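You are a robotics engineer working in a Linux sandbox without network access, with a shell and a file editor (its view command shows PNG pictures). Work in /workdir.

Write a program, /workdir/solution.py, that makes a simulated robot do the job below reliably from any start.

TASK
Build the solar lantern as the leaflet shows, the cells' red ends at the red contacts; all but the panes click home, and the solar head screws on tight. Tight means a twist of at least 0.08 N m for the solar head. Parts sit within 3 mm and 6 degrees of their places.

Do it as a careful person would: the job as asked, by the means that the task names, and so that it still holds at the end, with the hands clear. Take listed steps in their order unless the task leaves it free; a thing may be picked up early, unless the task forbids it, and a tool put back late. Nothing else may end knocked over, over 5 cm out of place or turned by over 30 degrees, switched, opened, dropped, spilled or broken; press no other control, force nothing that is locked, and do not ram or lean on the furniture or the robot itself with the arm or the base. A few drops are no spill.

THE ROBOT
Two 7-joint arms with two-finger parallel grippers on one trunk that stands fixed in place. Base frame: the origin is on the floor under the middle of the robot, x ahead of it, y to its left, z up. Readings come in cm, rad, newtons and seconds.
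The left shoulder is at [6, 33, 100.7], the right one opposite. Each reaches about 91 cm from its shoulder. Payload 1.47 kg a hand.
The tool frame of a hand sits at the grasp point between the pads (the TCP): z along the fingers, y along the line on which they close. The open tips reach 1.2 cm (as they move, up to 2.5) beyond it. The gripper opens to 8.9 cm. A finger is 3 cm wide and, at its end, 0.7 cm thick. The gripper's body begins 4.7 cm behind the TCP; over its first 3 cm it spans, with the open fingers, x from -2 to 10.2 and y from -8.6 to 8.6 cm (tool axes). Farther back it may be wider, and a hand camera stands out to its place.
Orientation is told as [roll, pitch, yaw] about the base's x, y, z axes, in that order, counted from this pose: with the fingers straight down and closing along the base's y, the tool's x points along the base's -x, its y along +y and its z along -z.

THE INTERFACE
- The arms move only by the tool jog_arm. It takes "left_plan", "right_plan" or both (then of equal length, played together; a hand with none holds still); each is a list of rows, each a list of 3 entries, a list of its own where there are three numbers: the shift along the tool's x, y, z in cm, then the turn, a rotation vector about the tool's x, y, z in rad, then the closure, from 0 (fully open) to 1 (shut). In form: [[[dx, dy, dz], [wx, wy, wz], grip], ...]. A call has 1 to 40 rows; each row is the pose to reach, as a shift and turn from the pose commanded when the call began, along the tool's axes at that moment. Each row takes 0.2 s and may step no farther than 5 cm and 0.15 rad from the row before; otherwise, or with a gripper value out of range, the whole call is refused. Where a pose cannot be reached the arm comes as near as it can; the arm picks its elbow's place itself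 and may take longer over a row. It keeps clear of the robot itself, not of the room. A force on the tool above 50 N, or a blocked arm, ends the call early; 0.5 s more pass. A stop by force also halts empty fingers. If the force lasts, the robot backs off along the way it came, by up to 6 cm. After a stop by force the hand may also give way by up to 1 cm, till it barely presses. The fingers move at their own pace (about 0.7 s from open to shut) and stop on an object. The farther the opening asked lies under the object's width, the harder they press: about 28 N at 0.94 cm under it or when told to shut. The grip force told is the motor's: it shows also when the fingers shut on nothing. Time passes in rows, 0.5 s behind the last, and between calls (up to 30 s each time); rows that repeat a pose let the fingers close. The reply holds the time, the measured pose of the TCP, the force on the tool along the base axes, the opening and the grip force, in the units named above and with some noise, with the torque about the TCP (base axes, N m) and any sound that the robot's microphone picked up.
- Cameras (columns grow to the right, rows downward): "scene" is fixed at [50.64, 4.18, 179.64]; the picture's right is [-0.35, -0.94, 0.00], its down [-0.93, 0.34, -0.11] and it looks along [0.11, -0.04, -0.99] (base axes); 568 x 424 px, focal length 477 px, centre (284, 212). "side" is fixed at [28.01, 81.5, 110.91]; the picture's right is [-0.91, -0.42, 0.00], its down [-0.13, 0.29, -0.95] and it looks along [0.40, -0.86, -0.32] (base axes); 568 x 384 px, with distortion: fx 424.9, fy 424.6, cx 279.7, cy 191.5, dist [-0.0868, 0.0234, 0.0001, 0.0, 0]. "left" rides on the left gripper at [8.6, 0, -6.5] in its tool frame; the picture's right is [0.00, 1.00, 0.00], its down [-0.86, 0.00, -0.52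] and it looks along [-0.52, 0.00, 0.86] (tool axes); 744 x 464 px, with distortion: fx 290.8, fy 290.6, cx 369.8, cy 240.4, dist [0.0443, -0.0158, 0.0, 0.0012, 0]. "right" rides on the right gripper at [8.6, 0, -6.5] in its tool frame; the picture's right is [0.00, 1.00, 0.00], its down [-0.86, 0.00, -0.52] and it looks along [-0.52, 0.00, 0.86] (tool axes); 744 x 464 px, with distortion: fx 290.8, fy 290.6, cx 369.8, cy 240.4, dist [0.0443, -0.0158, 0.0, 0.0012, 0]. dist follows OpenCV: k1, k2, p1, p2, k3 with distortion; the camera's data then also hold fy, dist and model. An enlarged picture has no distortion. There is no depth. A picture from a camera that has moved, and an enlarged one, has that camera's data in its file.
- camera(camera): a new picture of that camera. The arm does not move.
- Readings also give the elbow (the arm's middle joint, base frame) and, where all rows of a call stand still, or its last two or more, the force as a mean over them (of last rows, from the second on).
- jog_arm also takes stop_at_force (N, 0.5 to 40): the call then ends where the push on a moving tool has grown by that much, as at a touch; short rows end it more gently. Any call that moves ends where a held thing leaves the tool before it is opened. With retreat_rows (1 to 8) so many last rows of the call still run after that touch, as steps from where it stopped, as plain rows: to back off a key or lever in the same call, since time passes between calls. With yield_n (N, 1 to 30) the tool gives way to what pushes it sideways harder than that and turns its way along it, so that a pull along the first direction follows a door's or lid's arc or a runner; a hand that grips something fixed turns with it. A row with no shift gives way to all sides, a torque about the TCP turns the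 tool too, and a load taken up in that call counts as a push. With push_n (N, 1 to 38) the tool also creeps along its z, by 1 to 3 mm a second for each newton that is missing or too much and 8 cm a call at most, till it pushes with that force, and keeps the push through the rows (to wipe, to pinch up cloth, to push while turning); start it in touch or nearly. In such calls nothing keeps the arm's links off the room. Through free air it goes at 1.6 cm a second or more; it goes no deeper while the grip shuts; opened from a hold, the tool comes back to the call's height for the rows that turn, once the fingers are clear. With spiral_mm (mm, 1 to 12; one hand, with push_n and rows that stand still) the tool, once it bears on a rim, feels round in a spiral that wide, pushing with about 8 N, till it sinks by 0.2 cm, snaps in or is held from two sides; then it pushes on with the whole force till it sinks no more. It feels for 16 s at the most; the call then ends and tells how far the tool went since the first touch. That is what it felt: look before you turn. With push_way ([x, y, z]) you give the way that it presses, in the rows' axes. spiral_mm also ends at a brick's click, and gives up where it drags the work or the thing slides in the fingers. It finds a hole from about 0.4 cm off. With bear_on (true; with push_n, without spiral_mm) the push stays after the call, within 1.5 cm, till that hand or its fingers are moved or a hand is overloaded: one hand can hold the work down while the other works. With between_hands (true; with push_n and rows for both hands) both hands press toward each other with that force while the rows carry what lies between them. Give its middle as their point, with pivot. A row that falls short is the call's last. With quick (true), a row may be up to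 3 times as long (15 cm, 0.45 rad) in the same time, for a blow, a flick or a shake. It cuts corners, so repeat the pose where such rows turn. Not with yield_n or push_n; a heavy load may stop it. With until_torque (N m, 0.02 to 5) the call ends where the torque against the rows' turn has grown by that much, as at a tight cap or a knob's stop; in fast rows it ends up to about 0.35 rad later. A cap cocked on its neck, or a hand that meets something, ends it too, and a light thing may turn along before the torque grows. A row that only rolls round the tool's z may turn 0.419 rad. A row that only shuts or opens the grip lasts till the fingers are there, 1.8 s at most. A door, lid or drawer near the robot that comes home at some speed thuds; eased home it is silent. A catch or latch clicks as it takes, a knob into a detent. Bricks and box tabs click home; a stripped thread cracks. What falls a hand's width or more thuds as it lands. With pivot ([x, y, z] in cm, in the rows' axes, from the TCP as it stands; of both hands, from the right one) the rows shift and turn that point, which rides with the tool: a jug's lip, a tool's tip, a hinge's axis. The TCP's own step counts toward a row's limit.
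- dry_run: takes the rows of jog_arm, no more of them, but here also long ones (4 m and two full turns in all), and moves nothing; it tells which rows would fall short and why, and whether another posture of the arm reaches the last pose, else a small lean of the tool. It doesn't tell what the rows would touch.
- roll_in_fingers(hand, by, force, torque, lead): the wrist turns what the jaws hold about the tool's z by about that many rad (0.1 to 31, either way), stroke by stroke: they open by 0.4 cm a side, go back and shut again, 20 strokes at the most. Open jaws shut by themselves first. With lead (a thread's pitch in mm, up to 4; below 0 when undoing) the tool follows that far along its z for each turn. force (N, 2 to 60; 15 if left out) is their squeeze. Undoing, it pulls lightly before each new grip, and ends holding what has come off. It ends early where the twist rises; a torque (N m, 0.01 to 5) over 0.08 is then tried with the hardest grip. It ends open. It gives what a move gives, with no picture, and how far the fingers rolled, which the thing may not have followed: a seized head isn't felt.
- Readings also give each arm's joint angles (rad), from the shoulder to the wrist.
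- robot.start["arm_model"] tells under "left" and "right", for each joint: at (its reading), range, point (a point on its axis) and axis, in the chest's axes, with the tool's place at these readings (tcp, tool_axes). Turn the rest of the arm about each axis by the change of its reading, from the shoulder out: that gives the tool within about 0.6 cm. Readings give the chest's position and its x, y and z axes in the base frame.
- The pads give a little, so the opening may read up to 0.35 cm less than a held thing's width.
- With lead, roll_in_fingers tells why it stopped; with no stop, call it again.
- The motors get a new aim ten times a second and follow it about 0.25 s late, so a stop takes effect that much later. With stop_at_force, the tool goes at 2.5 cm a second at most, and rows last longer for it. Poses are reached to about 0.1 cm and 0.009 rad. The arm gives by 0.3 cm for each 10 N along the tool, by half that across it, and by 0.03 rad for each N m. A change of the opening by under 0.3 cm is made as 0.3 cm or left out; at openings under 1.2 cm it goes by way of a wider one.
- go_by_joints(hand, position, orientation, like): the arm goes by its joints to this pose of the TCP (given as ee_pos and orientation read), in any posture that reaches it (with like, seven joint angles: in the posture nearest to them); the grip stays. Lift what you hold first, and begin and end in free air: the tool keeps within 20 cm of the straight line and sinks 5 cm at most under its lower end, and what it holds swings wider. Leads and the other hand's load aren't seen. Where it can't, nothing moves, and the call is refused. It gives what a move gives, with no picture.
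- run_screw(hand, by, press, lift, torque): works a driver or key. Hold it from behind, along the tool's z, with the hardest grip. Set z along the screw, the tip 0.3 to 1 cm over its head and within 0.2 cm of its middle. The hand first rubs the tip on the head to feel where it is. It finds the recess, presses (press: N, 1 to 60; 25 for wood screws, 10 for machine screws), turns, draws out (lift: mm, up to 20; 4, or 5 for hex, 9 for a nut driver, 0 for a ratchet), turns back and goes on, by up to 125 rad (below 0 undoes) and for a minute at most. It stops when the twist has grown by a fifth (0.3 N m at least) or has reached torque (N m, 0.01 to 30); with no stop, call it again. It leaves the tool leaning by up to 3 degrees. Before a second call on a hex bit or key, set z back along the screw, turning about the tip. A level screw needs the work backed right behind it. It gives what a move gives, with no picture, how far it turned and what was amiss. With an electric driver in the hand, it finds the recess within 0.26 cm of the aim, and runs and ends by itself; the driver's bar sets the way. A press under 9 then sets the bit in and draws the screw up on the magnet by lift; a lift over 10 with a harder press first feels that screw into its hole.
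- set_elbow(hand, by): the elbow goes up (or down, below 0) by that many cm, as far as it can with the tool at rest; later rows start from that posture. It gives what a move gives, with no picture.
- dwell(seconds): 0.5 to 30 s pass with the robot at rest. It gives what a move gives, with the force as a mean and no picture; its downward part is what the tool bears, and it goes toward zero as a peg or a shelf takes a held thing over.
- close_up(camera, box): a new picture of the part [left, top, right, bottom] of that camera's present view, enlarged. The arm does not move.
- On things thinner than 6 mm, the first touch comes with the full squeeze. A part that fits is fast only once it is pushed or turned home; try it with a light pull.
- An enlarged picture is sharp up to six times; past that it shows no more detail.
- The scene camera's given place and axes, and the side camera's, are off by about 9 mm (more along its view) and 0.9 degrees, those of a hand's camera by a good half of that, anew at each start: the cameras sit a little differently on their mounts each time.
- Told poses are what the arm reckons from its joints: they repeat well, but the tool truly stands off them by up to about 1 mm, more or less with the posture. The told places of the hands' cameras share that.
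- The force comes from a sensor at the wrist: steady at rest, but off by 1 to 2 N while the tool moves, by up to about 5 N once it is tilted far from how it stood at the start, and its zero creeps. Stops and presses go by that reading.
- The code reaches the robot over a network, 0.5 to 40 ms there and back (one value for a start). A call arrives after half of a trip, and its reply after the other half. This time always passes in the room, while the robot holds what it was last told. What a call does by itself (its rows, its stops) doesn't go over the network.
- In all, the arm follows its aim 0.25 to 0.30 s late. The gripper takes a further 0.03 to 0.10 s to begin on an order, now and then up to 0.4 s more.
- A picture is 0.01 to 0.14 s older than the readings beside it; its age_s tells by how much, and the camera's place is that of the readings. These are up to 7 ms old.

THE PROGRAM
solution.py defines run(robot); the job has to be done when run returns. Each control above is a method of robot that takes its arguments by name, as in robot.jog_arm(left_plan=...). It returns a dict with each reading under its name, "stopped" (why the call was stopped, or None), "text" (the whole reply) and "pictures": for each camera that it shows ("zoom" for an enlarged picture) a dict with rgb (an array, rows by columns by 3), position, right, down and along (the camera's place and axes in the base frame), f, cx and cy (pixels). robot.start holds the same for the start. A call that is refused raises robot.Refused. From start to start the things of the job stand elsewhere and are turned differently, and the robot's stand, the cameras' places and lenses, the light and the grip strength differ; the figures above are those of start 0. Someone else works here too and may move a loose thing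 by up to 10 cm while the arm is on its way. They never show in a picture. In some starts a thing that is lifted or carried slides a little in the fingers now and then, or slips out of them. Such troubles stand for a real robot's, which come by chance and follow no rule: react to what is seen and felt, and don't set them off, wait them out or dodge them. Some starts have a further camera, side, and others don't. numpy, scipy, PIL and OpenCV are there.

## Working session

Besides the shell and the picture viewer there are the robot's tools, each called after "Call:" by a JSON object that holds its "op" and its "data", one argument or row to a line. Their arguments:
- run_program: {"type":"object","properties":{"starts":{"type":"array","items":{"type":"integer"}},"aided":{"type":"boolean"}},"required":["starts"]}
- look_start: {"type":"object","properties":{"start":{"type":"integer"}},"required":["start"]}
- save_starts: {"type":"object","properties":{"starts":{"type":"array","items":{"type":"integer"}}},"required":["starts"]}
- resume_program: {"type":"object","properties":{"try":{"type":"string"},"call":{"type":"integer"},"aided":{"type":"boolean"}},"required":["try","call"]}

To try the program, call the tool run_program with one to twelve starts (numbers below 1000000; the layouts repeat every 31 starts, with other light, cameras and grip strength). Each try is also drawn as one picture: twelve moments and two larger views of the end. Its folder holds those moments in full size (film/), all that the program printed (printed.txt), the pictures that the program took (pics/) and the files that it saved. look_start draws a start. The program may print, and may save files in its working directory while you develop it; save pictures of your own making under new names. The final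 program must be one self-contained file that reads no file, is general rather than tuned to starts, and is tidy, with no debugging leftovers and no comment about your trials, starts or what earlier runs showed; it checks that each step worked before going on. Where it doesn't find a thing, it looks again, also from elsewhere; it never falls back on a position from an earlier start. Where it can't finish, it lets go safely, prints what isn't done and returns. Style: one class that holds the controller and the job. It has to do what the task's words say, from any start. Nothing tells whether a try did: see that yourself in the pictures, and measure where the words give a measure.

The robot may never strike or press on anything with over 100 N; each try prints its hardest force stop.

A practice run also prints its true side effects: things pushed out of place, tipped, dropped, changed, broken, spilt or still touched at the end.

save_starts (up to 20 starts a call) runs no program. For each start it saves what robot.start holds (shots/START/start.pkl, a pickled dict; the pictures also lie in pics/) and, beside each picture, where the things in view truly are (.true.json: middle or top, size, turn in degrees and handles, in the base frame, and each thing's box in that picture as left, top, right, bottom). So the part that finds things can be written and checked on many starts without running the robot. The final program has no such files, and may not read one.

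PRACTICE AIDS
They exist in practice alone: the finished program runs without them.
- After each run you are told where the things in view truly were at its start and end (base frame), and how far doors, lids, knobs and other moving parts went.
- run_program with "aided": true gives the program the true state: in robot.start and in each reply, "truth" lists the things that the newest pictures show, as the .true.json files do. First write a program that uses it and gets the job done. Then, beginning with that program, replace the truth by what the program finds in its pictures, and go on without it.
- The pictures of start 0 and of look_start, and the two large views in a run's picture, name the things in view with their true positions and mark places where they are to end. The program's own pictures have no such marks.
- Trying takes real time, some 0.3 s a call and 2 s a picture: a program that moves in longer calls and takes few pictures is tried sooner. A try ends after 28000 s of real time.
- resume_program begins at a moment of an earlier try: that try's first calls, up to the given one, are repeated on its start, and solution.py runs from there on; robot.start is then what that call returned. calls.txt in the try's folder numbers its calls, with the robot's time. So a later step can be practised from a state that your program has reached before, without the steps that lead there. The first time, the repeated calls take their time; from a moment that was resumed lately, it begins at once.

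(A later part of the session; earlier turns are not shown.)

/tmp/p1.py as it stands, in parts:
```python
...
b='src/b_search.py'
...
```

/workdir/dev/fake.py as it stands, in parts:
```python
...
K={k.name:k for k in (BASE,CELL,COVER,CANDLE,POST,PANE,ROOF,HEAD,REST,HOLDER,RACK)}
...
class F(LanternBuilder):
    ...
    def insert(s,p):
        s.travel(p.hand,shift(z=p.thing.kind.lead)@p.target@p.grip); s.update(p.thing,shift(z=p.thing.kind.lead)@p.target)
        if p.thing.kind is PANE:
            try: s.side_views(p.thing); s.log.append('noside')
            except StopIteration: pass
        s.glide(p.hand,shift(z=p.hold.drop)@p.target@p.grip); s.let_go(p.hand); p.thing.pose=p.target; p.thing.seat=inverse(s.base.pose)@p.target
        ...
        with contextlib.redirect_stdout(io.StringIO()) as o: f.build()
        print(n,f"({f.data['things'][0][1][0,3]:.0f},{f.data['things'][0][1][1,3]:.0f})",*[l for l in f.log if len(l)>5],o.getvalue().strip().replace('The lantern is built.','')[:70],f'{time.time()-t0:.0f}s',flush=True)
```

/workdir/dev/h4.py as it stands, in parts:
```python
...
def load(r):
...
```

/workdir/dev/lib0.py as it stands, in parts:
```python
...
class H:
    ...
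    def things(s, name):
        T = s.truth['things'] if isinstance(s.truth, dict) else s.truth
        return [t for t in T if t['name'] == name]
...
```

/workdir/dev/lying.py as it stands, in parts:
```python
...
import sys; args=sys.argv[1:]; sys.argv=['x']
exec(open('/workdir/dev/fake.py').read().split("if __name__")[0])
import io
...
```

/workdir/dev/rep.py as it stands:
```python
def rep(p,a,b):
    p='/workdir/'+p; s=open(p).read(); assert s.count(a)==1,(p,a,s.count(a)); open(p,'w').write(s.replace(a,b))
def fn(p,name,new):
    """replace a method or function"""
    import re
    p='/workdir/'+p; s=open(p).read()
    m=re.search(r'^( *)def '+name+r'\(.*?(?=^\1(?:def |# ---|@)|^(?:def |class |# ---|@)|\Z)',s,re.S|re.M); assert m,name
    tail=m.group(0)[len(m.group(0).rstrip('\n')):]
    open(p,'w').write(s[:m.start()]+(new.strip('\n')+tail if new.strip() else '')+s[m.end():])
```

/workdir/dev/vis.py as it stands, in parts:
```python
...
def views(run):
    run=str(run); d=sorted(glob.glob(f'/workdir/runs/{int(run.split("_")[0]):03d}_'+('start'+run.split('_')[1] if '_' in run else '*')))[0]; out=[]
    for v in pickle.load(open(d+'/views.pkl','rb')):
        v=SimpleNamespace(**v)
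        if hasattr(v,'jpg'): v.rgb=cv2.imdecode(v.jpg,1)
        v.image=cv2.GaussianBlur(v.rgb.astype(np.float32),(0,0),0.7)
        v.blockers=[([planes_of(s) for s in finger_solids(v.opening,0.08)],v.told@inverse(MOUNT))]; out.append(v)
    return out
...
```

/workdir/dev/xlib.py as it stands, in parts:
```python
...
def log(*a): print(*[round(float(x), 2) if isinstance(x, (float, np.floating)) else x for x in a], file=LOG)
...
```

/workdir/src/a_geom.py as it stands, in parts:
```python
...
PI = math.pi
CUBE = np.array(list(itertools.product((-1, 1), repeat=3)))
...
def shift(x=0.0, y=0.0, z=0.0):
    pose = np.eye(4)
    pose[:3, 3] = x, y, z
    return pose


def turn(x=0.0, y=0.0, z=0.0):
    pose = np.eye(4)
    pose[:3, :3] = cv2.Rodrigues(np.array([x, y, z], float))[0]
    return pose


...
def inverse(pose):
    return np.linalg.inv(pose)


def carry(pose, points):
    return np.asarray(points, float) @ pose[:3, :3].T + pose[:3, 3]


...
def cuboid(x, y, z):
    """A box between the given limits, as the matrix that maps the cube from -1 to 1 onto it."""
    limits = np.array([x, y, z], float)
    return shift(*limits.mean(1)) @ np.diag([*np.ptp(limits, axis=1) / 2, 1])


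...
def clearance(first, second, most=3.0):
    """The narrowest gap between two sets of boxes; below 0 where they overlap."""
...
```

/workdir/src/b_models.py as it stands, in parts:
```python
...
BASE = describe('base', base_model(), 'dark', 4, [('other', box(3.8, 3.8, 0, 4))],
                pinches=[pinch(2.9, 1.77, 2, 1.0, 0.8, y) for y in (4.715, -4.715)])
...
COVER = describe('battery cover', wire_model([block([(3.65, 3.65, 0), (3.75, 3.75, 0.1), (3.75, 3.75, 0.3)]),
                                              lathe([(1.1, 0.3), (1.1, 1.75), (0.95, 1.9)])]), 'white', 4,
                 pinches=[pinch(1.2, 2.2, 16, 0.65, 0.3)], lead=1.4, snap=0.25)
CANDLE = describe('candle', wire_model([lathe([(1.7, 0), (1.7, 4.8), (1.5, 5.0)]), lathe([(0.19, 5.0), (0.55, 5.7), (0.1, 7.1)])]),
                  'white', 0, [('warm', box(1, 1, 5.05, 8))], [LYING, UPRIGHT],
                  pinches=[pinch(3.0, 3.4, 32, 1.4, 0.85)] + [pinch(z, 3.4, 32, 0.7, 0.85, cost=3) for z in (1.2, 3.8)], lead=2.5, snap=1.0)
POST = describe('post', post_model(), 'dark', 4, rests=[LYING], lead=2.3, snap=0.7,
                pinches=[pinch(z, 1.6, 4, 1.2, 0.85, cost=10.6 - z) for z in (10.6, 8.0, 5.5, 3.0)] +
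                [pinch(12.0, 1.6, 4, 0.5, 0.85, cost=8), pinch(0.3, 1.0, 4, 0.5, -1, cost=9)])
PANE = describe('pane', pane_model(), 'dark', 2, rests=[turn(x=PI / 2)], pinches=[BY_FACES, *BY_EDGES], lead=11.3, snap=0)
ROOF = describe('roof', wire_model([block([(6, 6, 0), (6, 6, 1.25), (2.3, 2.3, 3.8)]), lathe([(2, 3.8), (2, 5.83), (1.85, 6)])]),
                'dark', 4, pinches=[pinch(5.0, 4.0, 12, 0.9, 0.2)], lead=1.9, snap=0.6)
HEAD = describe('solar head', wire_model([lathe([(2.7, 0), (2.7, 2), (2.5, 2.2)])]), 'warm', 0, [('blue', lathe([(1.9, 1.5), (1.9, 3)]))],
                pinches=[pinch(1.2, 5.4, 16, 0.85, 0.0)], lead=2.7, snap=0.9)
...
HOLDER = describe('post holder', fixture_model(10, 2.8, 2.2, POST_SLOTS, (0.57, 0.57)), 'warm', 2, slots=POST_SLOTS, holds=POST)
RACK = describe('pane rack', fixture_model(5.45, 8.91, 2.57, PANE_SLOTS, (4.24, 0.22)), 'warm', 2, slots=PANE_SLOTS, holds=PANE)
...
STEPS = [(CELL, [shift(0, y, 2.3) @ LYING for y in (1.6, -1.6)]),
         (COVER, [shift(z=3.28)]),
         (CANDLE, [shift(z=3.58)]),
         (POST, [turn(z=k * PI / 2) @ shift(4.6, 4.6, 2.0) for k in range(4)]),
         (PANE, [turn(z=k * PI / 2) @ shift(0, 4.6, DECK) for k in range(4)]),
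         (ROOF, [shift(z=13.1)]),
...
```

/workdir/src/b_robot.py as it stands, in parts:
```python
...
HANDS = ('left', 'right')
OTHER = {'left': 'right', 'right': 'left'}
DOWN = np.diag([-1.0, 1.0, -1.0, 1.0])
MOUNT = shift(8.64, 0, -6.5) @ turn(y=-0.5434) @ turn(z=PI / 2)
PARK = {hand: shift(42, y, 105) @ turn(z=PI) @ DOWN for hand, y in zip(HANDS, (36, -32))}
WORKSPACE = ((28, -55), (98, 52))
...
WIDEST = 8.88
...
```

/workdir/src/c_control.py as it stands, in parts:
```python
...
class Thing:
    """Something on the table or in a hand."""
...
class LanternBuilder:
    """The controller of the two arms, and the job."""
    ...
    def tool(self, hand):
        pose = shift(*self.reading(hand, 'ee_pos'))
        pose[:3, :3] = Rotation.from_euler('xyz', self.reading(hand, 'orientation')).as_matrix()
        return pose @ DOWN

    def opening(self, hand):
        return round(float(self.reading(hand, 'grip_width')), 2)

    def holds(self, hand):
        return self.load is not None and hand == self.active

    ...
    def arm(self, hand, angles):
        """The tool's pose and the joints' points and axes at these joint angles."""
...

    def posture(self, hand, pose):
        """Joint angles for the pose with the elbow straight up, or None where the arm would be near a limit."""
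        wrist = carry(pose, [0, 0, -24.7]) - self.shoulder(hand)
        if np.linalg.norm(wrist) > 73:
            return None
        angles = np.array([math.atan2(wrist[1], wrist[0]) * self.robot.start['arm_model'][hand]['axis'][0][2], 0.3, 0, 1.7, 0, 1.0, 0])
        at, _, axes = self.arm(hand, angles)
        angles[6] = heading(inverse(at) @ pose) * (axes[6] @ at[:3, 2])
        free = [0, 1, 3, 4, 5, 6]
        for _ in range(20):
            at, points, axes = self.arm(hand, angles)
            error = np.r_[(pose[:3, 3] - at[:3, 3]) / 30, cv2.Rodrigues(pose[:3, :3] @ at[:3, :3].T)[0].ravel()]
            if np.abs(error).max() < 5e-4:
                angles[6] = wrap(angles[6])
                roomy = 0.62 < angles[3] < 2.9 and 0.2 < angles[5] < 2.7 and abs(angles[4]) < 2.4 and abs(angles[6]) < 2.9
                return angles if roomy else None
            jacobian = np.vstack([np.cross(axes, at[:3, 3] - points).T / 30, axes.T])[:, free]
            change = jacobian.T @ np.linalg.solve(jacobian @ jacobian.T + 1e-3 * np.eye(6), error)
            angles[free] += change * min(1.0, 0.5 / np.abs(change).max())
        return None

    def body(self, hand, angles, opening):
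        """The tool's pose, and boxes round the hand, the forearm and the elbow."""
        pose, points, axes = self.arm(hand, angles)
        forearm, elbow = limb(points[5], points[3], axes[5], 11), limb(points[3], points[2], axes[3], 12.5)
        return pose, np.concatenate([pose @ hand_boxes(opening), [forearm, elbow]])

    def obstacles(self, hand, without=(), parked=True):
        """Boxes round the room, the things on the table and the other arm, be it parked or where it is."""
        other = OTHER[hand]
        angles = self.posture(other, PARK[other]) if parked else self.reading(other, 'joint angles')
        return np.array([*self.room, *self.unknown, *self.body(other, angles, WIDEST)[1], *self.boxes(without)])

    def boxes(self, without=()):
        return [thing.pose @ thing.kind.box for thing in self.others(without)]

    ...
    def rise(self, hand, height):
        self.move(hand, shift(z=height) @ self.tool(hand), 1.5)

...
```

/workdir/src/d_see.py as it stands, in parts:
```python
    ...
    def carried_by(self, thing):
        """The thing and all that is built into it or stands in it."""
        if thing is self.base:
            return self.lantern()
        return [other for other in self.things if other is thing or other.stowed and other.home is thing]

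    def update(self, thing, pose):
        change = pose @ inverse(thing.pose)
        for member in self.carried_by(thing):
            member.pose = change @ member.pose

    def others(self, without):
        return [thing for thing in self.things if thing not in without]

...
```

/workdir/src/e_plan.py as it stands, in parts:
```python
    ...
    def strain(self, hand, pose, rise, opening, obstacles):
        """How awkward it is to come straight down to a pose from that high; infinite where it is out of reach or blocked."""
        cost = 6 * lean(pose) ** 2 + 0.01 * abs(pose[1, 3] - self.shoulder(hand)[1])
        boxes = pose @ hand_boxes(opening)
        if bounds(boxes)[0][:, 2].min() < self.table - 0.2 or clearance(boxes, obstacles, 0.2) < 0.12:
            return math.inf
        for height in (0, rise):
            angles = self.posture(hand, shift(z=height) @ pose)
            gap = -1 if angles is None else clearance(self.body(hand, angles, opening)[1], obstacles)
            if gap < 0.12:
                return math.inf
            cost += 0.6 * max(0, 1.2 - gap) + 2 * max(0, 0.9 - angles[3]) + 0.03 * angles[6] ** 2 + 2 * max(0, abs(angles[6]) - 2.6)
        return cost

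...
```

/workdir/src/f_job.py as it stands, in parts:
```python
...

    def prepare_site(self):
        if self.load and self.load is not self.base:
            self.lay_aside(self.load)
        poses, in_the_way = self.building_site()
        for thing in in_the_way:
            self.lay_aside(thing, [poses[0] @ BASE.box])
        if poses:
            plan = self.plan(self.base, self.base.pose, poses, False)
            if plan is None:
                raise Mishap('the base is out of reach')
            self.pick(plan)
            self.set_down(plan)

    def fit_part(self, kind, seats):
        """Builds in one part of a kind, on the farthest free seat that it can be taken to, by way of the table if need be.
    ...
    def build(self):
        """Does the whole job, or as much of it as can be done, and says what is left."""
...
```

```bash
cd /workdir && cat > dev/r1.py <<'E'
import sys; ARGS=sys.argv[1:]; sys.argv=['x']
exec(open('/workdir/dev/t1.py').read().split("\nif __name__")[0])
def restore(run,n):
    f=F(st); S=dict(pickle.load(open(glob.glob(f'/workdir/runs/{run}')[0]+'/states.pkl','rb'))[n]); T=S.pop('things'); vars(f).update(S)
    f.things=[Thing(K[k],p,None,st_,seat=se,aim=a) for k,p,h,st_,se,a in T]
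    for t,r in zip(f.things,T): t.home=None if r[2] is None else f.things[r[2]]
    f.base=f.things[0]
    for h in HANDS: f.q[h]=f.posture(h,PARK[h])
    return f
if __name__=='__main__':
  for run,n,k in (('032_start132',101,2),('031_start114',None,2),('032_start130',None,2)):
    if n is None: n=int([l for l in open(f'/workdir/runs/{run}/log.txt') if l.startswith('STEP') and 'candle' in l][0].split()[1])
    f=restore(run,n); r0=f.route
    def route(h,g):
        print('  route',h,f.q[h],'->',f.posture(h,g),g[:3,3]); t0=time.time(); r=r0(h,g); print('     ',r[0][:3,3],r[1][:3,3],f'{time.time()-t0:.1f}s'); return r
    f.route=route
    try: f.fit_part(*STEPS[k]); f.fit_part(*STEPS[k+1])
    except Mishap as m: print('FAIL',m)
    print(f.log)
E
python3 dev/r1.py
```

```text
  route right [ 0.03 -0.4   0.    2.2   0.    1.35  0.03] -> [ 0.43  0.5   0.    1.83 -0.25  0.88  0.44] [ 57.45 -13.43  81.24]
      [ 42.   -32.   104.99] [ 57.45 -13.43  86.89] 0.7s
  route right [ 0.43  0.5   0.    1.83 -0.25  0.88  0.44] -> [ 0.71  0.74  0.    1.49  0.02  0.72 -1.66] [57.17 11.39 81.24]
      [ 57.45 -13.43  84.74] [57.17 11.39 84.74] 0.1s
  route right [ 0.71  0.74  0.    1.49  0.02  0.72 -1.66] -> [ 0.96  1.07  0.    0.99 -0.79  1.35  2.04] [56.88 12.12 81.13]
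      [57.17 11.39 84.39] [55.   10.45 84.27] 1.5s
  route right [ 0.96  1.07  0.    0.99 -0.79  1.35  2.04] -> [0.27 0.68 0.   1.59 0.88 1.14 1.01] [59.08 -3.   83.8 ]
FAIL there is no clear way for the arm
['ndleR0.2/0.2[29.3]>(60,9)', 'ndleR0.8/0.8[9.0]']
  route right [ 0.03 -0.4   0.    2.2   0.    1.35  0.03] -> [ 0.29  1.04  0.    1.01 -0.23  0.73 -1.03] [ 81.12 -13.21  81.5 ]
      [ 42.   -32.   104.99] [ 81.12 -13.21  84.71] 0.0s
  route right [ 0.29  1.04  0.    1.01 -0.23  0.73 -1.03] -> [ 0.63  0.88  0.    1.29 -0.37  0.69 -0.69] [67.19  7.55 81.5 ]
      [ 81.12 -13.21  85.  ] [67.19  7.55 85.  ] 0.0s
  route right [ 0.63  0.88  0.    1.29 -0.37  0.69 -0.69] -> [ 0.36  1.1   0.    0.96  0.91  1.12 -1.56] [68.39  6.67 81.5 ]
      [67.19  7.55 87.21] [68.39  6.67 87.19] 0.2s
  route right [ 0.36  1.1   0.    0.96  0.91  1.12 -1.56] -> [ 0.46  0.35  0.    2.11 -2.02  0.2  -0.93] [56.94 -5.39 83.89]
      [68.39  6.67 95.  ] [60.93 -3.22 95.25] 0.2s
FAIL glide unreachable
['ndleR0.4/0.4[30.3]>(68,11)', 'ndleR0.8/0.8[9.0]']
  route left [-0.08 -0.4   0.    2.2  -0.    1.35 -0.08] -> [ 0.55  1.03  0.    1.03 -0.69  1.52  2.23] [65.73 14.06 81.11]
      [ 42.    36.   104.99] [65.73 14.06 84.25] 0.0s
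  route left [ 0.55  1.03  0.    1.03 -0.69  1.52  2.23] -> [ 0.9   0.81  0.    1.37 -0.84  1.22 -1.04] [56.94 -5.94 83.79]
      [65.73 14.06 84.61] [56.94 -5.94 85.21] 0.0s
  route left [ 0.9   0.73  0.    1.35 -0.82  1.29 -1.11] -> [-0.08 -0.4   0.    2.2  -0.    1.35 -0.08] [ 42.  36. 105.]
FAIL there is no clear way for the arm
['ndleL0.8/0.8[9.0]']
```

```bash
cd /workdir && cat > dev/r2.py <<'E'
exec(open('/workdir/dev/r1.py').read().split("\nif __name__")[0])
def why(f,h,g):
    load=f.load if f.holds(h) else None; O=f.obstacles(h,[load],parked=False); names=['wall','leaf','corner'][:len(f.room)]+['arm']*17+[t.kind.name for t in f.others([load])]
    def gap(q):
        pose,B=f.body(h,q,f.opening(h)); B=np.concatenate([B]+([[pose@load.grip@load.kind.box]] if load else []))
        c=np.array([[clearance(b[None],o[None]) for o in O] for b in B]); i,j=np.unravel_index(c.argmin(),c.shape); return f'{c.min():.1f}:{i}/{names[j]}'
    for z in (0,2,5,8,12,16,20,25,30):
        qs=[f.posture(h,shift(z=z)@p) for p in (f.tool(h),g)]
        print(z,*[q is not None and gap(q) for q in qs],*([gap(qs[0]+(qs[1]-qs[0])*k/5) for k in range(1,5)] if all(q is not None for q in qs) else []))
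for run,n,k in (('032_start132',101,2),('032_start130',None,2)):
    if n is None: n=int([l for l in open(f'/workdir/runs/{run}/log.txt') if l.startswith('STEP') and 'candle' in l][0].split()[1])
    f=restore(run,n); r0=f.route
    def route(h,g):
        try: return r0(h,g)
        except Mishap: why(f,h,g); raise
    f.route=route
    try: f.fit_part(*STEPS[k]); f.fit_part(*STEPS[k+1])
    except Mishap as m: print('FAIL',m)
E
python3 dev/r2.py; sed -n '/^def clearance/,/^def /p' src/a_geom.py
```

```text
0 2.0:14/arm 0.9:17/battery cover -2.3:17/base -4.1:17/base -3.8:17/base -2.3:17/battery cover
2 0.6:14/arm 2.7:12/pane -1.9:17/base -3.8:17/base -3.0:17/base -1.6:17/battery cover
5 -1.5:14/arm 3.0:0/wall 0.9:17/battery cover -1.5:17/battery cover -1.0:17/battery cover 1.3:17/battery cover
8 -1.8:14/arm 3.0:0/wall 3.0:17/battery cover 0.6:17/battery cover 1.1:17/battery cover 3.0:0/wall
12 -3.8:14/arm 3.0:0/wall 3.0:0/wall 3.0:0/wall 3.0:0/wall 3.0:0/wall
16 -2.2:14/arm 3.0:0/wall 3.0:0/wall 3.0:0/wall 3.0:0/wall 3.0:0/wall
20 -3.0:14/arm 3.0:0/wall 3.0:0/wall 3.0:0/wall 3.0:0/wall 3.0:0/wall
25 False 3.0:0/wall
30 False 3.0:0/wall
FAIL there is no clear way for the arm
0 -0.6:14/arm 3.0:0/wall 3.0:0/wall 3.0:0/wall 3.0:0/wall 3.0:0/wall
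2 -1.5:14/arm 3.0:0/wall 3.0:0/wall 3.0:0/wall 3.0:0/wall 3.0:0/wall
5 -2.8:14/arm 3.0:0/wall 3.0:0/wall 3.0:0/wall 3.0:0/wall 3.0:0/wall
8 -1.2:14/arm 3.0:0/wall 3.0:0/wall 3.0:0/wall 3.0:0/wall 3.0:0/wall
12 0.7:14/arm 3.0:0/wall 3.0:0/wall 3.0:0/wall 3.0:0/wall 3.0:0/wall
16 0.7:14/arm 3.0:0/wall 3.0:0/wall 3.0:0/wall 3.0:0/wall 3.0:0/wall
20 0.7:14/arm 3.0:0/wall 3.0:0/wall 3.0:0/wall 3.0:0/wall 3.0:0/wall
25 0.7:14/arm 3.0:0/wall 3.0:0/wall 3.0:0/wall 3.0:0/wall 3.0:0/wall
30 False False
FAIL there is no clear way for the arm
def clearance(first, second, most=3.0):
    """The narrowest gap between two sets of boxes; below 0 where they overlap."""
    (low, high), (other_low, other_high) = bounds(first), bounds(second)
    i, j = np.nonzero((np.maximum(low[:, None] - other_high, other_low - high[:, None]) < most).all(2))
    if not len(i):
        return most
    sides = np.concatenate([first[i, :3, :3], second[j, :3, :3]], 2).transpose(0, 2, 1)
    ways = unit(np.concatenate([sides, np.cross(sides[:, :3, None], sides[:, None, 3:]).reshape(-1, 9, 3) + 1e-6], 1))
    apart = np.abs(ways @ (first[i, :3, 3:] - second[j, :3, 3:]))[..., 0] - np.abs(ways @ sides.transpose(0, 2, 1)).sum(2)
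    return min(float(apart.max(1).min()), most)


def distance_from(boxes, spots):
```

```bash
cd /workdir && cat > dev/r3.py <<'E'
exec(open('/workdir/dev/r1.py').read().split("\nif __name__")[0])
f=restore('032_start132',101); rng=np.random.default_rng(0); S={}
for h in HANDS:
    S[h]=[]
    while len(S[h])<400:
        p=shift(rng.uniform(48,68),rng.uniform(-14,14),rng.uniform(77,98))@turn(z=rng.uniform(-PI,PI))@turn(y=0.785)@turn(z=rng.choice([0,PI]))@DOWN
        q=f.posture(h,p)
        if q is not None: S[h].append(f.body(h,q,3.4)[1])
wall=np.array([cuboid((-50,100),(-70,-49.6),(0,200))])
for h,ys in (('left',(36,42,48)),('right',(-32,-35,-38))):
  for x,y,z,t in itertools.product((42,36,30),ys,(105,112),(0,)):
    p=shift(x,y,z)@turn(y=-t)@turn(z=PI)@DOWN; q=f.posture(h,p)
    if q is None: print(h,x,y,z,None); continue
    B=f.body(h,q,WIDEST)[1]; c=np.array([clearance(b,B) for b in S[OTHER[h]]])
    print(h,x,y,z,t,q,'elbow',f.arm(h,q)[1][3],'wall',round(clearance(B,wall),1),(c<1.5).mean())
E
python3 dev/r3.py; python3 - <<'E'
import pickle,glob,numpy as np
for h in ('left','right'):
    E=np.array([pickle.load(open(f,'rb'))[h+'_elbow'] for f in glob.glob('/workdir/shots/*/start.pkl')]); print(h,E.min(0),E.max(0))
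    E=np.array([pickle.load(open(f,'rb'))[h+'_ee_pos'] for f in glob.glob('/workdir/shots/*/start.pkl')]); print(h,E.min(0),E.max(0))
print(pickle.load(open('/workdir/shots/0/start.pkl','rb'))['arm_model']['right']['range'])
E
```

```text
left 42 36 105 0 [-0.08 -0.4   0.    2.2  -0.    1.35 -0.08] elbow [ -0.59  32.48 129.72] wall 3.0 0.0275
left 42 36 112 0 [-0.08 -0.38  0.    1.98 -0.    1.54 -0.08] elbow [  0.09  32.53 129.87] wall 3.0 0.0125
left 42 42 105 0 [-0.24 -0.37  0.    2.17 -0.    1.34 -0.24] elbow [  0.54  31.66 129.93] wall 3.0 0.01
left 42 42 112 0 [-0.24 -0.35  0.    1.95 -0.    1.54 -0.24] elbow [  1.16  31.81 130.04] wall 3.0 0.0025
left 42 48 105 0 [-0.39 -0.3   0.    2.11 -0.    1.33 -0.39] elbow [  2.56  31.59 130.23] wall 3.0 0.0
left 42 48 112 0 [-0.39 -0.28  0.    1.89 -0.    1.53 -0.39] elbow [  3.1   31.81 130.3 ] wall 3.0 0.0
left 36 36 105 0 [-0.1  -0.61  0.    2.35 -0.    1.4  -0.1 ] elbow [ -6.46  31.78 127.7 ] wall 3.0 0.0175
left 36 36 112 0 [-0.1  -0.58  0.    2.12 -0.    1.59 -0.1 ] elbow [ -5.47  31.88 128.14] wall 3.0 0.01
left 36 42 105 0 [-0.29 -0.57  0.    2.32 -0.    1.39 -0.29] elbow [ -4.9   29.76 128.2 ] wall 3.0 0.0025
left 36 42 112 0 [-0.29 -0.54  0.    2.1  -0.    1.58 -0.29] elbow [ -4.02  30.02 128.56] wall 3.0 0.0025
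left 36 48 105 0 [-0.46 -0.49  0.    2.27 -0.    1.37 -0.46] elbow [ -2.22  28.91 129.01] wall 3.0 0.0
left 36 48 112 0 [-0.46 -0.46  0.    2.04 -0.    1.56 -0.46] elbow [ -1.51  29.27 129.25] wall 3.0 0.0
left 30 36 105 0 [-0.12 -0.83  0.    2.47 -0.    1.5  -0.12] elbow [-11.98  30.79 124.3 ] wall 3.0 0.0025
left 30 36 112 0 [-0.12 -0.77  0.    2.24 -0.    1.68 -0.12] elbow [-10.54  30.97 125.36] wall 3.0 0.0025
left 30 42 105 0 [-0.36 -0.78  0.    2.45 -0.    1.47 -0.36] elbow [ -9.75  27.12 125.25] wall 3.0 0.0
left 30 42 112 0 [-0.36 -0.72  0.    2.21 -0.    1.65 -0.36] elbow [ -8.49  27.59 126.12] wall 3.0 0.0
left 30 48 105 0 [-0.56 -0.68  0.    2.39 -0.    1.43 -0.56] elbow [ -6.14  25.44 126.79] wall 3.0 0.0
left 30 48 112 0 [-0.56 -0.64  0.    2.16 -0.    1.62 -0.56] elbow [ -5.18  26.04 127.38] wall 3.0 0.0
right 42 -32 105 0 [ 0.03 -0.4   0.    2.2   0.    1.35  0.03] elbow [ -0.69 -33.16 129.7 ] wall 3.0 0.0475
right 42 -32 112 0 [ 0.03 -0.38  0.    1.98  0.    1.54  0.03] elbow [ -0.02 -33.14 129.85] wall 3.0 0.02
right 42 -35 105 0 [-0.06 -0.4   0.    2.2   0.    1.35 -0.06] elbow [ -0.64 -32.61 129.71] wall 3.0 0.0225
right 42 -35 112 0 [-0.06 -0.38  0.    1.98  0.    1.54 -0.06] elbow [  0.03 -32.64 129.86] wall 3.0 0.01
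right 42 -38 105 0 [-0.14 -0.39  0.    2.19  0.    1.35 -0.14] elbow [ -0.3  -32.1  129.78] wall 1.1 0.015
right 42 -38 112 0 [-0.14 -0.37  0.    1.97  0.    1.54 -0.14] elbow [  0.36 -32.19 129.92] wall 1.0 0.0075
right 36 -32 105 0 [ 0.03 -0.62  0.    2.35  0.    1.41  0.03] elbow [ -6.62 -33.39 127.65] wall 3.0 0.03
right 36 -32 112 0 [ 0.03 -0.58  0.    2.13  0.    1.6   0.03] elbow [ -5.62 -33.36 128.1 ] wall 3.0 0.01
right 36 -35 105 0 [-0.07 -0.61  0.    2.35  0.    1.41 -0.07] elbow [ -6.55 -32.13 127.67] wall 3.0 0.02
right 36 -35 112 0 [-0.07 -0.58  0.    2.12  0.    1.59 -0.07] elbow [ -5.55 -32.2  128.12] wall 3.0 0.0025
right 36 -38 105 0 [-0.17 -0.6   0.    2.34  0.    1.4  -0.17] elbow [ -6.07 -30.96 127.83] wall 1.2 0.0025
right 36 -38 112 0 [-0.17 -0.57  0.    2.12  0.    1.59 -0.17] elbow [ -5.11 -31.12 128.25] wall 1.1 0.0025
right 30 -32 105 0 [ 0.04 -0.84  0.    2.48  0.    1.5   0.04] elbow [-12.24 -33.72 124.21] wall 3.0 0.01
right 30 -32 112 0 [ 0.04 -0.78  0.    2.24  0.    1.68  0.04] elbow [-10.77 -33.66 125.28] wall 3.0 0.0025
right 30 -35 105 0 [-0.08 -0.84  0.    2.47  0.    1.5  -0.08] elbow [-12.13 -31.45 124.25] wall 3.0 0.005
right 30 -35 112 0 [-0.08 -0.77  0.    2.24  0.    1.68 -0.08] elbow [-10.67 -31.57 125.31] wall 3.0 0.0025
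right 30 -38 105 0 [-0.21 -0.82  0.    2.47  0.    1.49 -0.21] elbow [-11.43 -29.33 124.55] wall 1.3 0.0025
right 30 -38 112 0 [-0.21 -0.76  0.    2.23  0.    1.67 -0.21] elbow [-10.03 -29.62 125.55] wall 1.2 0.0
left [  3.7   28.71 129.42] [ 12.39  39.29 130.5 ]
left [37.72  2.85 99.26] [ 46.26  15.67 109.43]
right [ -4.51 -41.8  121.41] [ 11.6  -12.02 130.01]
right [ 34.19 -44.73  99.33] [ 51.73 -19.1  109.62]
[[-3.05433, 3.05433], [-2.02458, 2.05949], [-3.05433, 3.05433], [-0.05236, 3.15905], [-3.05433, 3.05433], [-1.65806, 3.10669], [-3.05433, 3.05433]]
```

```bash
cd /workdir && python3 - <<'E'
import cv2,numpy as np,glob,pickle
ims=[cv2.resize(cv2.imread(f),(600,400)) for f in ['shots/0/pics/000_side.png','shots/0/pics/000_right.png','shots/2/pics/000_left.png']]
V=pickle.load(open('runs/031_start124/views.pkl','rb'))
ims+=[cv2.resize(cv2.imdecode(V[k]['jpg'],1)[...,::-1],(600,400)) for k in (0,2,3)]
cv2.imwrite('view/m.png',np.vstack([np.hstack(ims[:3]),np.hstack(ims[3:])]))
E
```

```text
(no output)
```

View /workdir/view/m.png

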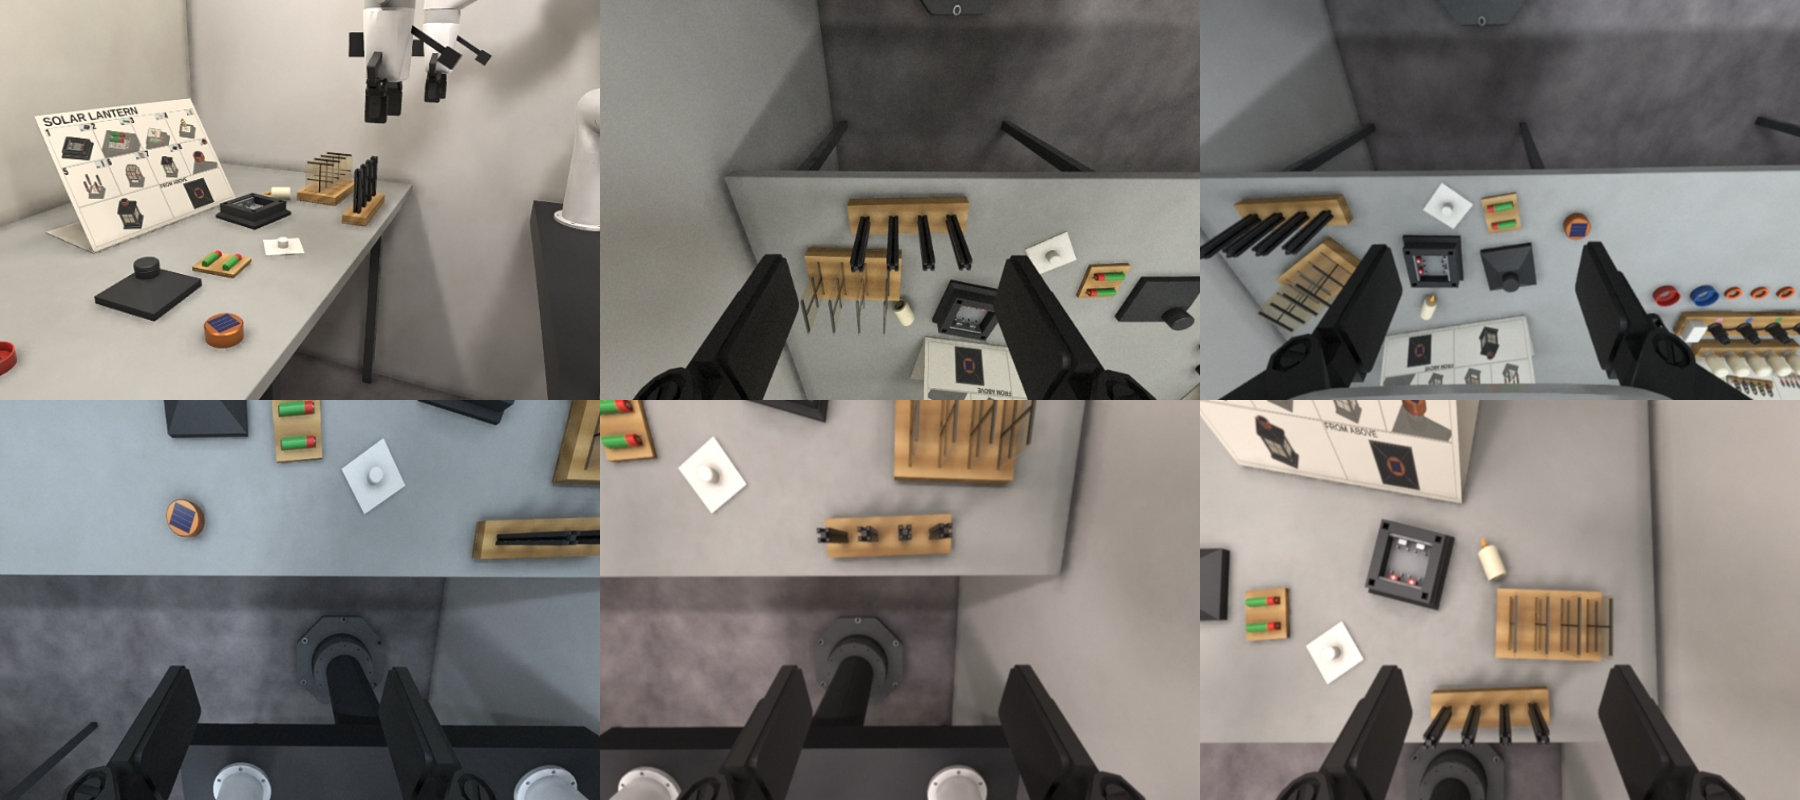

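```bash
cd /workdir && for d in runs/0[0-3]*_start*; do f=$d/log.txt; [ -f $f ] || continue; grep -q "inject\|DROP" $d/solution.py && continue; awk -v d=${d#runs/} '/^PICK/{p=$2" "$3} /^    [0-9]+ .*left the tool/{print d, p, $3, $5,$6,$7,$8,$9, (index($0,"in row")? substr($0,index($0,"in row"),9):"")} /MISHAP.*has left/{print d,p,"has left"}' $f; done; ls -d runs/0*_start* | cut -c6-8 | uniq -c | tr '\n' ' '
```

```text
018_start37 cell left go_b [57.78 3.63 85.41] F [ 
019_start34 cell right jog_ [55.93 -9.28 81.26] F [0.1 in row 1 
019_start37 cell left jog_ [54.54 18.96 81.68] F [ in row 4 
020_start34 battery cover jog_ [54.38 4.46 81.06] F [-0.2 in row 1 
022_start57 pane right jog_ [ 60.53 -34.92 88.25] F in row 4 
023_start63 pane right go_b [ 62.88 -8.9 101.36] F 
023_start64 base right go_b [58.98 -2.2 86.1 ] F 
031_start116 solar head go_b [60.5 1.76 97.08] F [-2.1 
031_start126 pane right jog_ [ 68.76 -31.2 88.27] F in row 4 
032_start134 pane right jog_ [ 62.47 -23.78 88.17] F in row 4 
      1 003       1 004       1 005       1 006       1 007       1 008       1 009       1 010      12 011       3 012       2 013       1 014       1 015       1 016       2 017       2 018       2 019       3 020      10 021      10 022      10 023       1 024       1 025       8 026       1 027       1 028       1 029       6 030      10 031      12 032 
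```

```bash
cd /workdir && ls dev/worlds | tr '\n' ' ' && cat > /tmp/p2.py <<'E'
import sys; sys.path.insert(0,'dev')
from rep import *
rep('src/b_robot.py',"PARK = {hand: shift(42, y, 105) @ turn(z=PI) @ DOWN for hand, y in zip(HANDS, (36, -32))}","PARK = {hand: shift(37, y, 113) @ turn(z=PI) @ DOWN for hand, y in zip(HANDS, (45, -34))}")
rep('src/e_plan.py','''            cost += 0.6 * max(0, 1.2 - gap) + 2 * max(0, 0.9 - angles[3]) + 0.03 * angles[6] ** 2 + 2 * max(0, abs(angles[6]) - 2.6)
''','''            near_limits = np.maximum([0.9 - angles[3], 0.5 - angles[5], abs(angles[6]) - 2.6], 0).sum()
            cost += 0.6 * max(0, 1.2 - gap) + 2 * near_limits + 0.03 * angles[6] ** 2
''')
E
python3 /tmp/p2.py; cat > dev/fz.py <<'E'
"""fz.py first last: the planner on perturbed layouts"""
import sys; ARGS=sys.argv[1:]; sys.argv=['x']
exec(open('/workdir/dev/fake.py').read().split("if __name__")[0])
import io,inspect,textwrap
st=pickle.load(open('/workdir/shots/0/start.pkl','rb'))
src=''.join(open(f).read() for f in sorted(glob.glob('/workdir/src/c_*.py')))
p=src[src.index('    def posture('):src.index('    def body(')].replace('def posture','def loose').replace('> 73','> 76').replace('return angles if roomy else None','return angles')
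exec(textwrap.dedent(p)); F.loose=loose
class Z(F):
    def glide(s,h,g,*a,**k):
        q=s.loose(h,g)
        if q is None: s.log.append('UNREACH'); return
        s.q[h]=q
    def persist(s,a,*r):
        if a.__name__=='fit_part' or a.__name__=='prepare_site':
            kind=r[0] if r else BASE
            if kind is s.victim or kind is POST and s.victim is HOLDER or kind is PANE and s.victim is RACK:
                t=next(t for t in s.things if t.kind is s.victim); s.victim=None; M=s.carried_by(t)
                for _ in range(50):
                    d=s.rng.uniform(4,10); w=s.rng.uniform(0,2*PI); c=(t.pose@t.kind.box)[:3,3]
                    T=shift(d*math.cos(w),d*math.sin(w))@shift(*c)@turn(z=s.rng.uniform(-.35,.35))@shift(*-c); B=(T@t.pose@t.kind.box)[None]
                    if clearance(B,np.array(s.room+s.boxes(M)))>1 and carry(inverse(s.front),carry(B[0],CUBE))[:,0].min()>1:
                        s.update(t,T@t.pose); s.log.append(f'MOVED-{t.kind.name[-4:]}({t.pose[0,3]:.0f},{t.pose[1,3]:.0f})'); break
        return LanternBuilder.persist(s,a,*r)
    def note(s,*a):
        if a[0]=='MISHAP': s.log.append('!'+str(a[2])[-26:].replace(' ','_'))
    def recover(s,attempt):
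        if s.active and s.tool(s.active)[2, 3] < s.table + 25: s.rise(s.active, 3)
        if s.load: s.update(s.load,s.tool(s.active)@s.load.grip)
    def pick(s,p):
        if p.thing is s.load: return
        F.pick(s,p); s.glide(p.hand,shift(z=p.lift)@p.thing.pose@p.grip)
    def set_down(s,p):
        F.set_down(s,p)
        if p.thing.kind is CANDLE: p.thing.pose=shift(*np.cross(p.thing.pose[:3,2],[0,0,1])*s.rng.normal(0,.6))@p.thing.pose
    def survey(s):
        F.survey(s)
        if len(s.room)<3:
            wall=carry(inverse(s.front),carry(s.room[0],[1,0,0]))[1]+.9; s.room=s.room+[s.front@cuboid((27,90),(wall+102,wall+200),(0,7.9))]
        s.room=[shift(*s.rng.normal(0,.15,2))@b for b in s.room]
        for t in s.things:
            if not t.stowed: s.update(t,shift(*s.rng.normal(0,.15,2))@t.pose)
def go(seed,cls=Z):
    f=cls(st); f.reply={**st,'clock':0}; f.data=pickle.load(open(f'/workdir/dev/worlds/{seed%31}.pkl','rb')); f.rng=np.random.default_rng(seed); t0=time.time()
    f.victim=[COVER,CANDLE,CANDLE,ROOF,HEAD,BASE,HOLDER,RACK,None][f.rng.integers(9)]
    with contextlib.redirect_stdout(io.StringIO()) as o:
        try: f.build()
        except Exception: print('EXC',traceback.format_exc()[-300:])
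    out=o.getvalue().strip().replace('The lantern is built.','')
    print(seed,f'L{seed%31}','FAIL' if out else 'ok',*[l for l in f.log if l[0] in '!MU' or out],out[:300 if 'EXC' in out else 70],f'{time.time()-t0:.0f}s',flush=True); return f
if __name__=='__main__':
    for seed in (range(*map(int,ARGS[0].split(':'))) if ':' in ARGS[0] else map(int,ARGS)): go(seed)
E
(timeout 550 python3 dev/fz.py 0:400:2 > /tmp/za.txt 2>&1 & timeout 550 python3 dev/fz.py 1:400:2 > /tmp/zb.txt 2>&1; wait); sort -n /tmp/za.txt /tmp/zb.txt
```

```text
0.pkl 1.pkl 10.pkl 11.pkl 12.pkl 13.pkl 14.pkl 15.pkl 16.pkl 17.pkl 18.pkl 19.pkl 2.pkl 20.pkl 21.pkl 22.pkl 23.pkl 24.pkl 25.pkl 26.pkl 27.pkl 28.pkl 29.pkl 3.pkl 30.pkl 4.pkl 49.pkl 5.pkl 6.pkl 7.pkl 8.pkl 9.pkl 0 L0 ok MOVED-rack(73,-25)  36s
1 L1 ok MOVED-head(64,36)  45s
2 L2 ok MOVED-rack(79,-32)  23s
3 L3 ok MOVED-rack(69,-33)  29s
4 L4 ok MOVED-lder(47,-26)  29s
5 L5 ok MOVED-lder(59,-32)  28s
6 L6 ok MOVED-head(44,28)  26s
7 L7 ok  21s
8 L8 ok MOVED-lder(44,-20)  35s
9 L9 ok MOVED-roof(77,40)  29s
10 L10 ok MOVED-lder(48,-35)  29s
11 L11 ok MOVED-ndle(46,-13)  46s
12 L12 ok MOVED-base(56,-11)  21s
13 L13 ok  37s
14 L14 ok MOVED-ndle(80,3)  21s
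15 L15 ok  32s
16 L16 ok MOVED-head(75,4)  27s
17 L17 ok MOVED-lder(51,-20)  46s
18 L18 ok  28s
19 L19 ok MOVED-base(76,-4)  24s
20 L20 ok  28s
21 L21 ok MOVED-ndle(76,-7)  32s
22 L22 ok MOVED-lder(40,-34)  22s
23 L23 ok MOVED-over(66,10)  33s
24 L24 ok MOVED-roof(68,26)  26s
25 L25 ok MOVED-head(71,16)  22s
26 L26 ok MOVED-rack(60,-25)  36s
27 L27 ok  27s
28 L28 ok MOVED-base(67,-1)  25s
29 L29 ok  40s
30 L30 ok MOVED-over(47,25)  41s
31 L0 ok MOVED-head(55,32)  42s
32 L1 ok MOVED-rack(60,-26)  38s
34 L3 ok MOVED-over(61,6)  29s
36 L5 ok MOVED-roof(80,28)  23s
```

```bash
cd /workdir; ls; ls src dev; wc -l src/*.py; cat mk.sh
```

```text
__pycache__
dev
ev.sh
lg.sh
mk.sh
mont.py
pics
runs
shots
solution.py
src
start0
tab.py
view
dev:
c18.py
cal2.py
col.py
cs.py
cut.py
e1.py
e2.py
e3.py
e4.py
e5.py
e6.py
e7.py
e8.py
e9.py
f1.py
f2.py
f3.py
fake.py
fk.sh
full.py
fz.py
g1.py
g2.py
g3.py
g4.py
g5.py
g6.py
h1.py
h2.py
h3.py
h3.sh
h4.py
h5.py
h6.py
h7.py
h8.py
h9.py
hunt.py
inject.py
inject2.py
j1.py
k1.py
k2.py
kin0.py
layouts.py
lib0.py
lying.py
m1.py
m2.py
m3.py
m4.py
mbase.py
meas.py
mfing.py
mnt.py
mont.py
mparts.py
ov.py
r1.py
r2.py
r3.py
rde.py
rep.py
res.py
show.py
surv.py
t1.py
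t2.py
top.py
top2.py
vis.py
worlds
xlib.py

src:
a_geom.py
b_models.py
b_robot.py
b_search.py
c_control.py
d_see.py
e_plan.py
f_job.py
  306 src/a_geom.py
   98 src/b_models.py
   70 src/b_robot.py
  260 src/b_search.py
  279 src/c_control.py
  296 src/d_see.py
  121 src/e_plan.py
  261 src/f_job.py
 1691 total
#!/bin/bash
cd /workdir; cat src/[a-y]_*.py dev/xlib.py "$@" > solution.py; python3 -m py_compile solution.py
```

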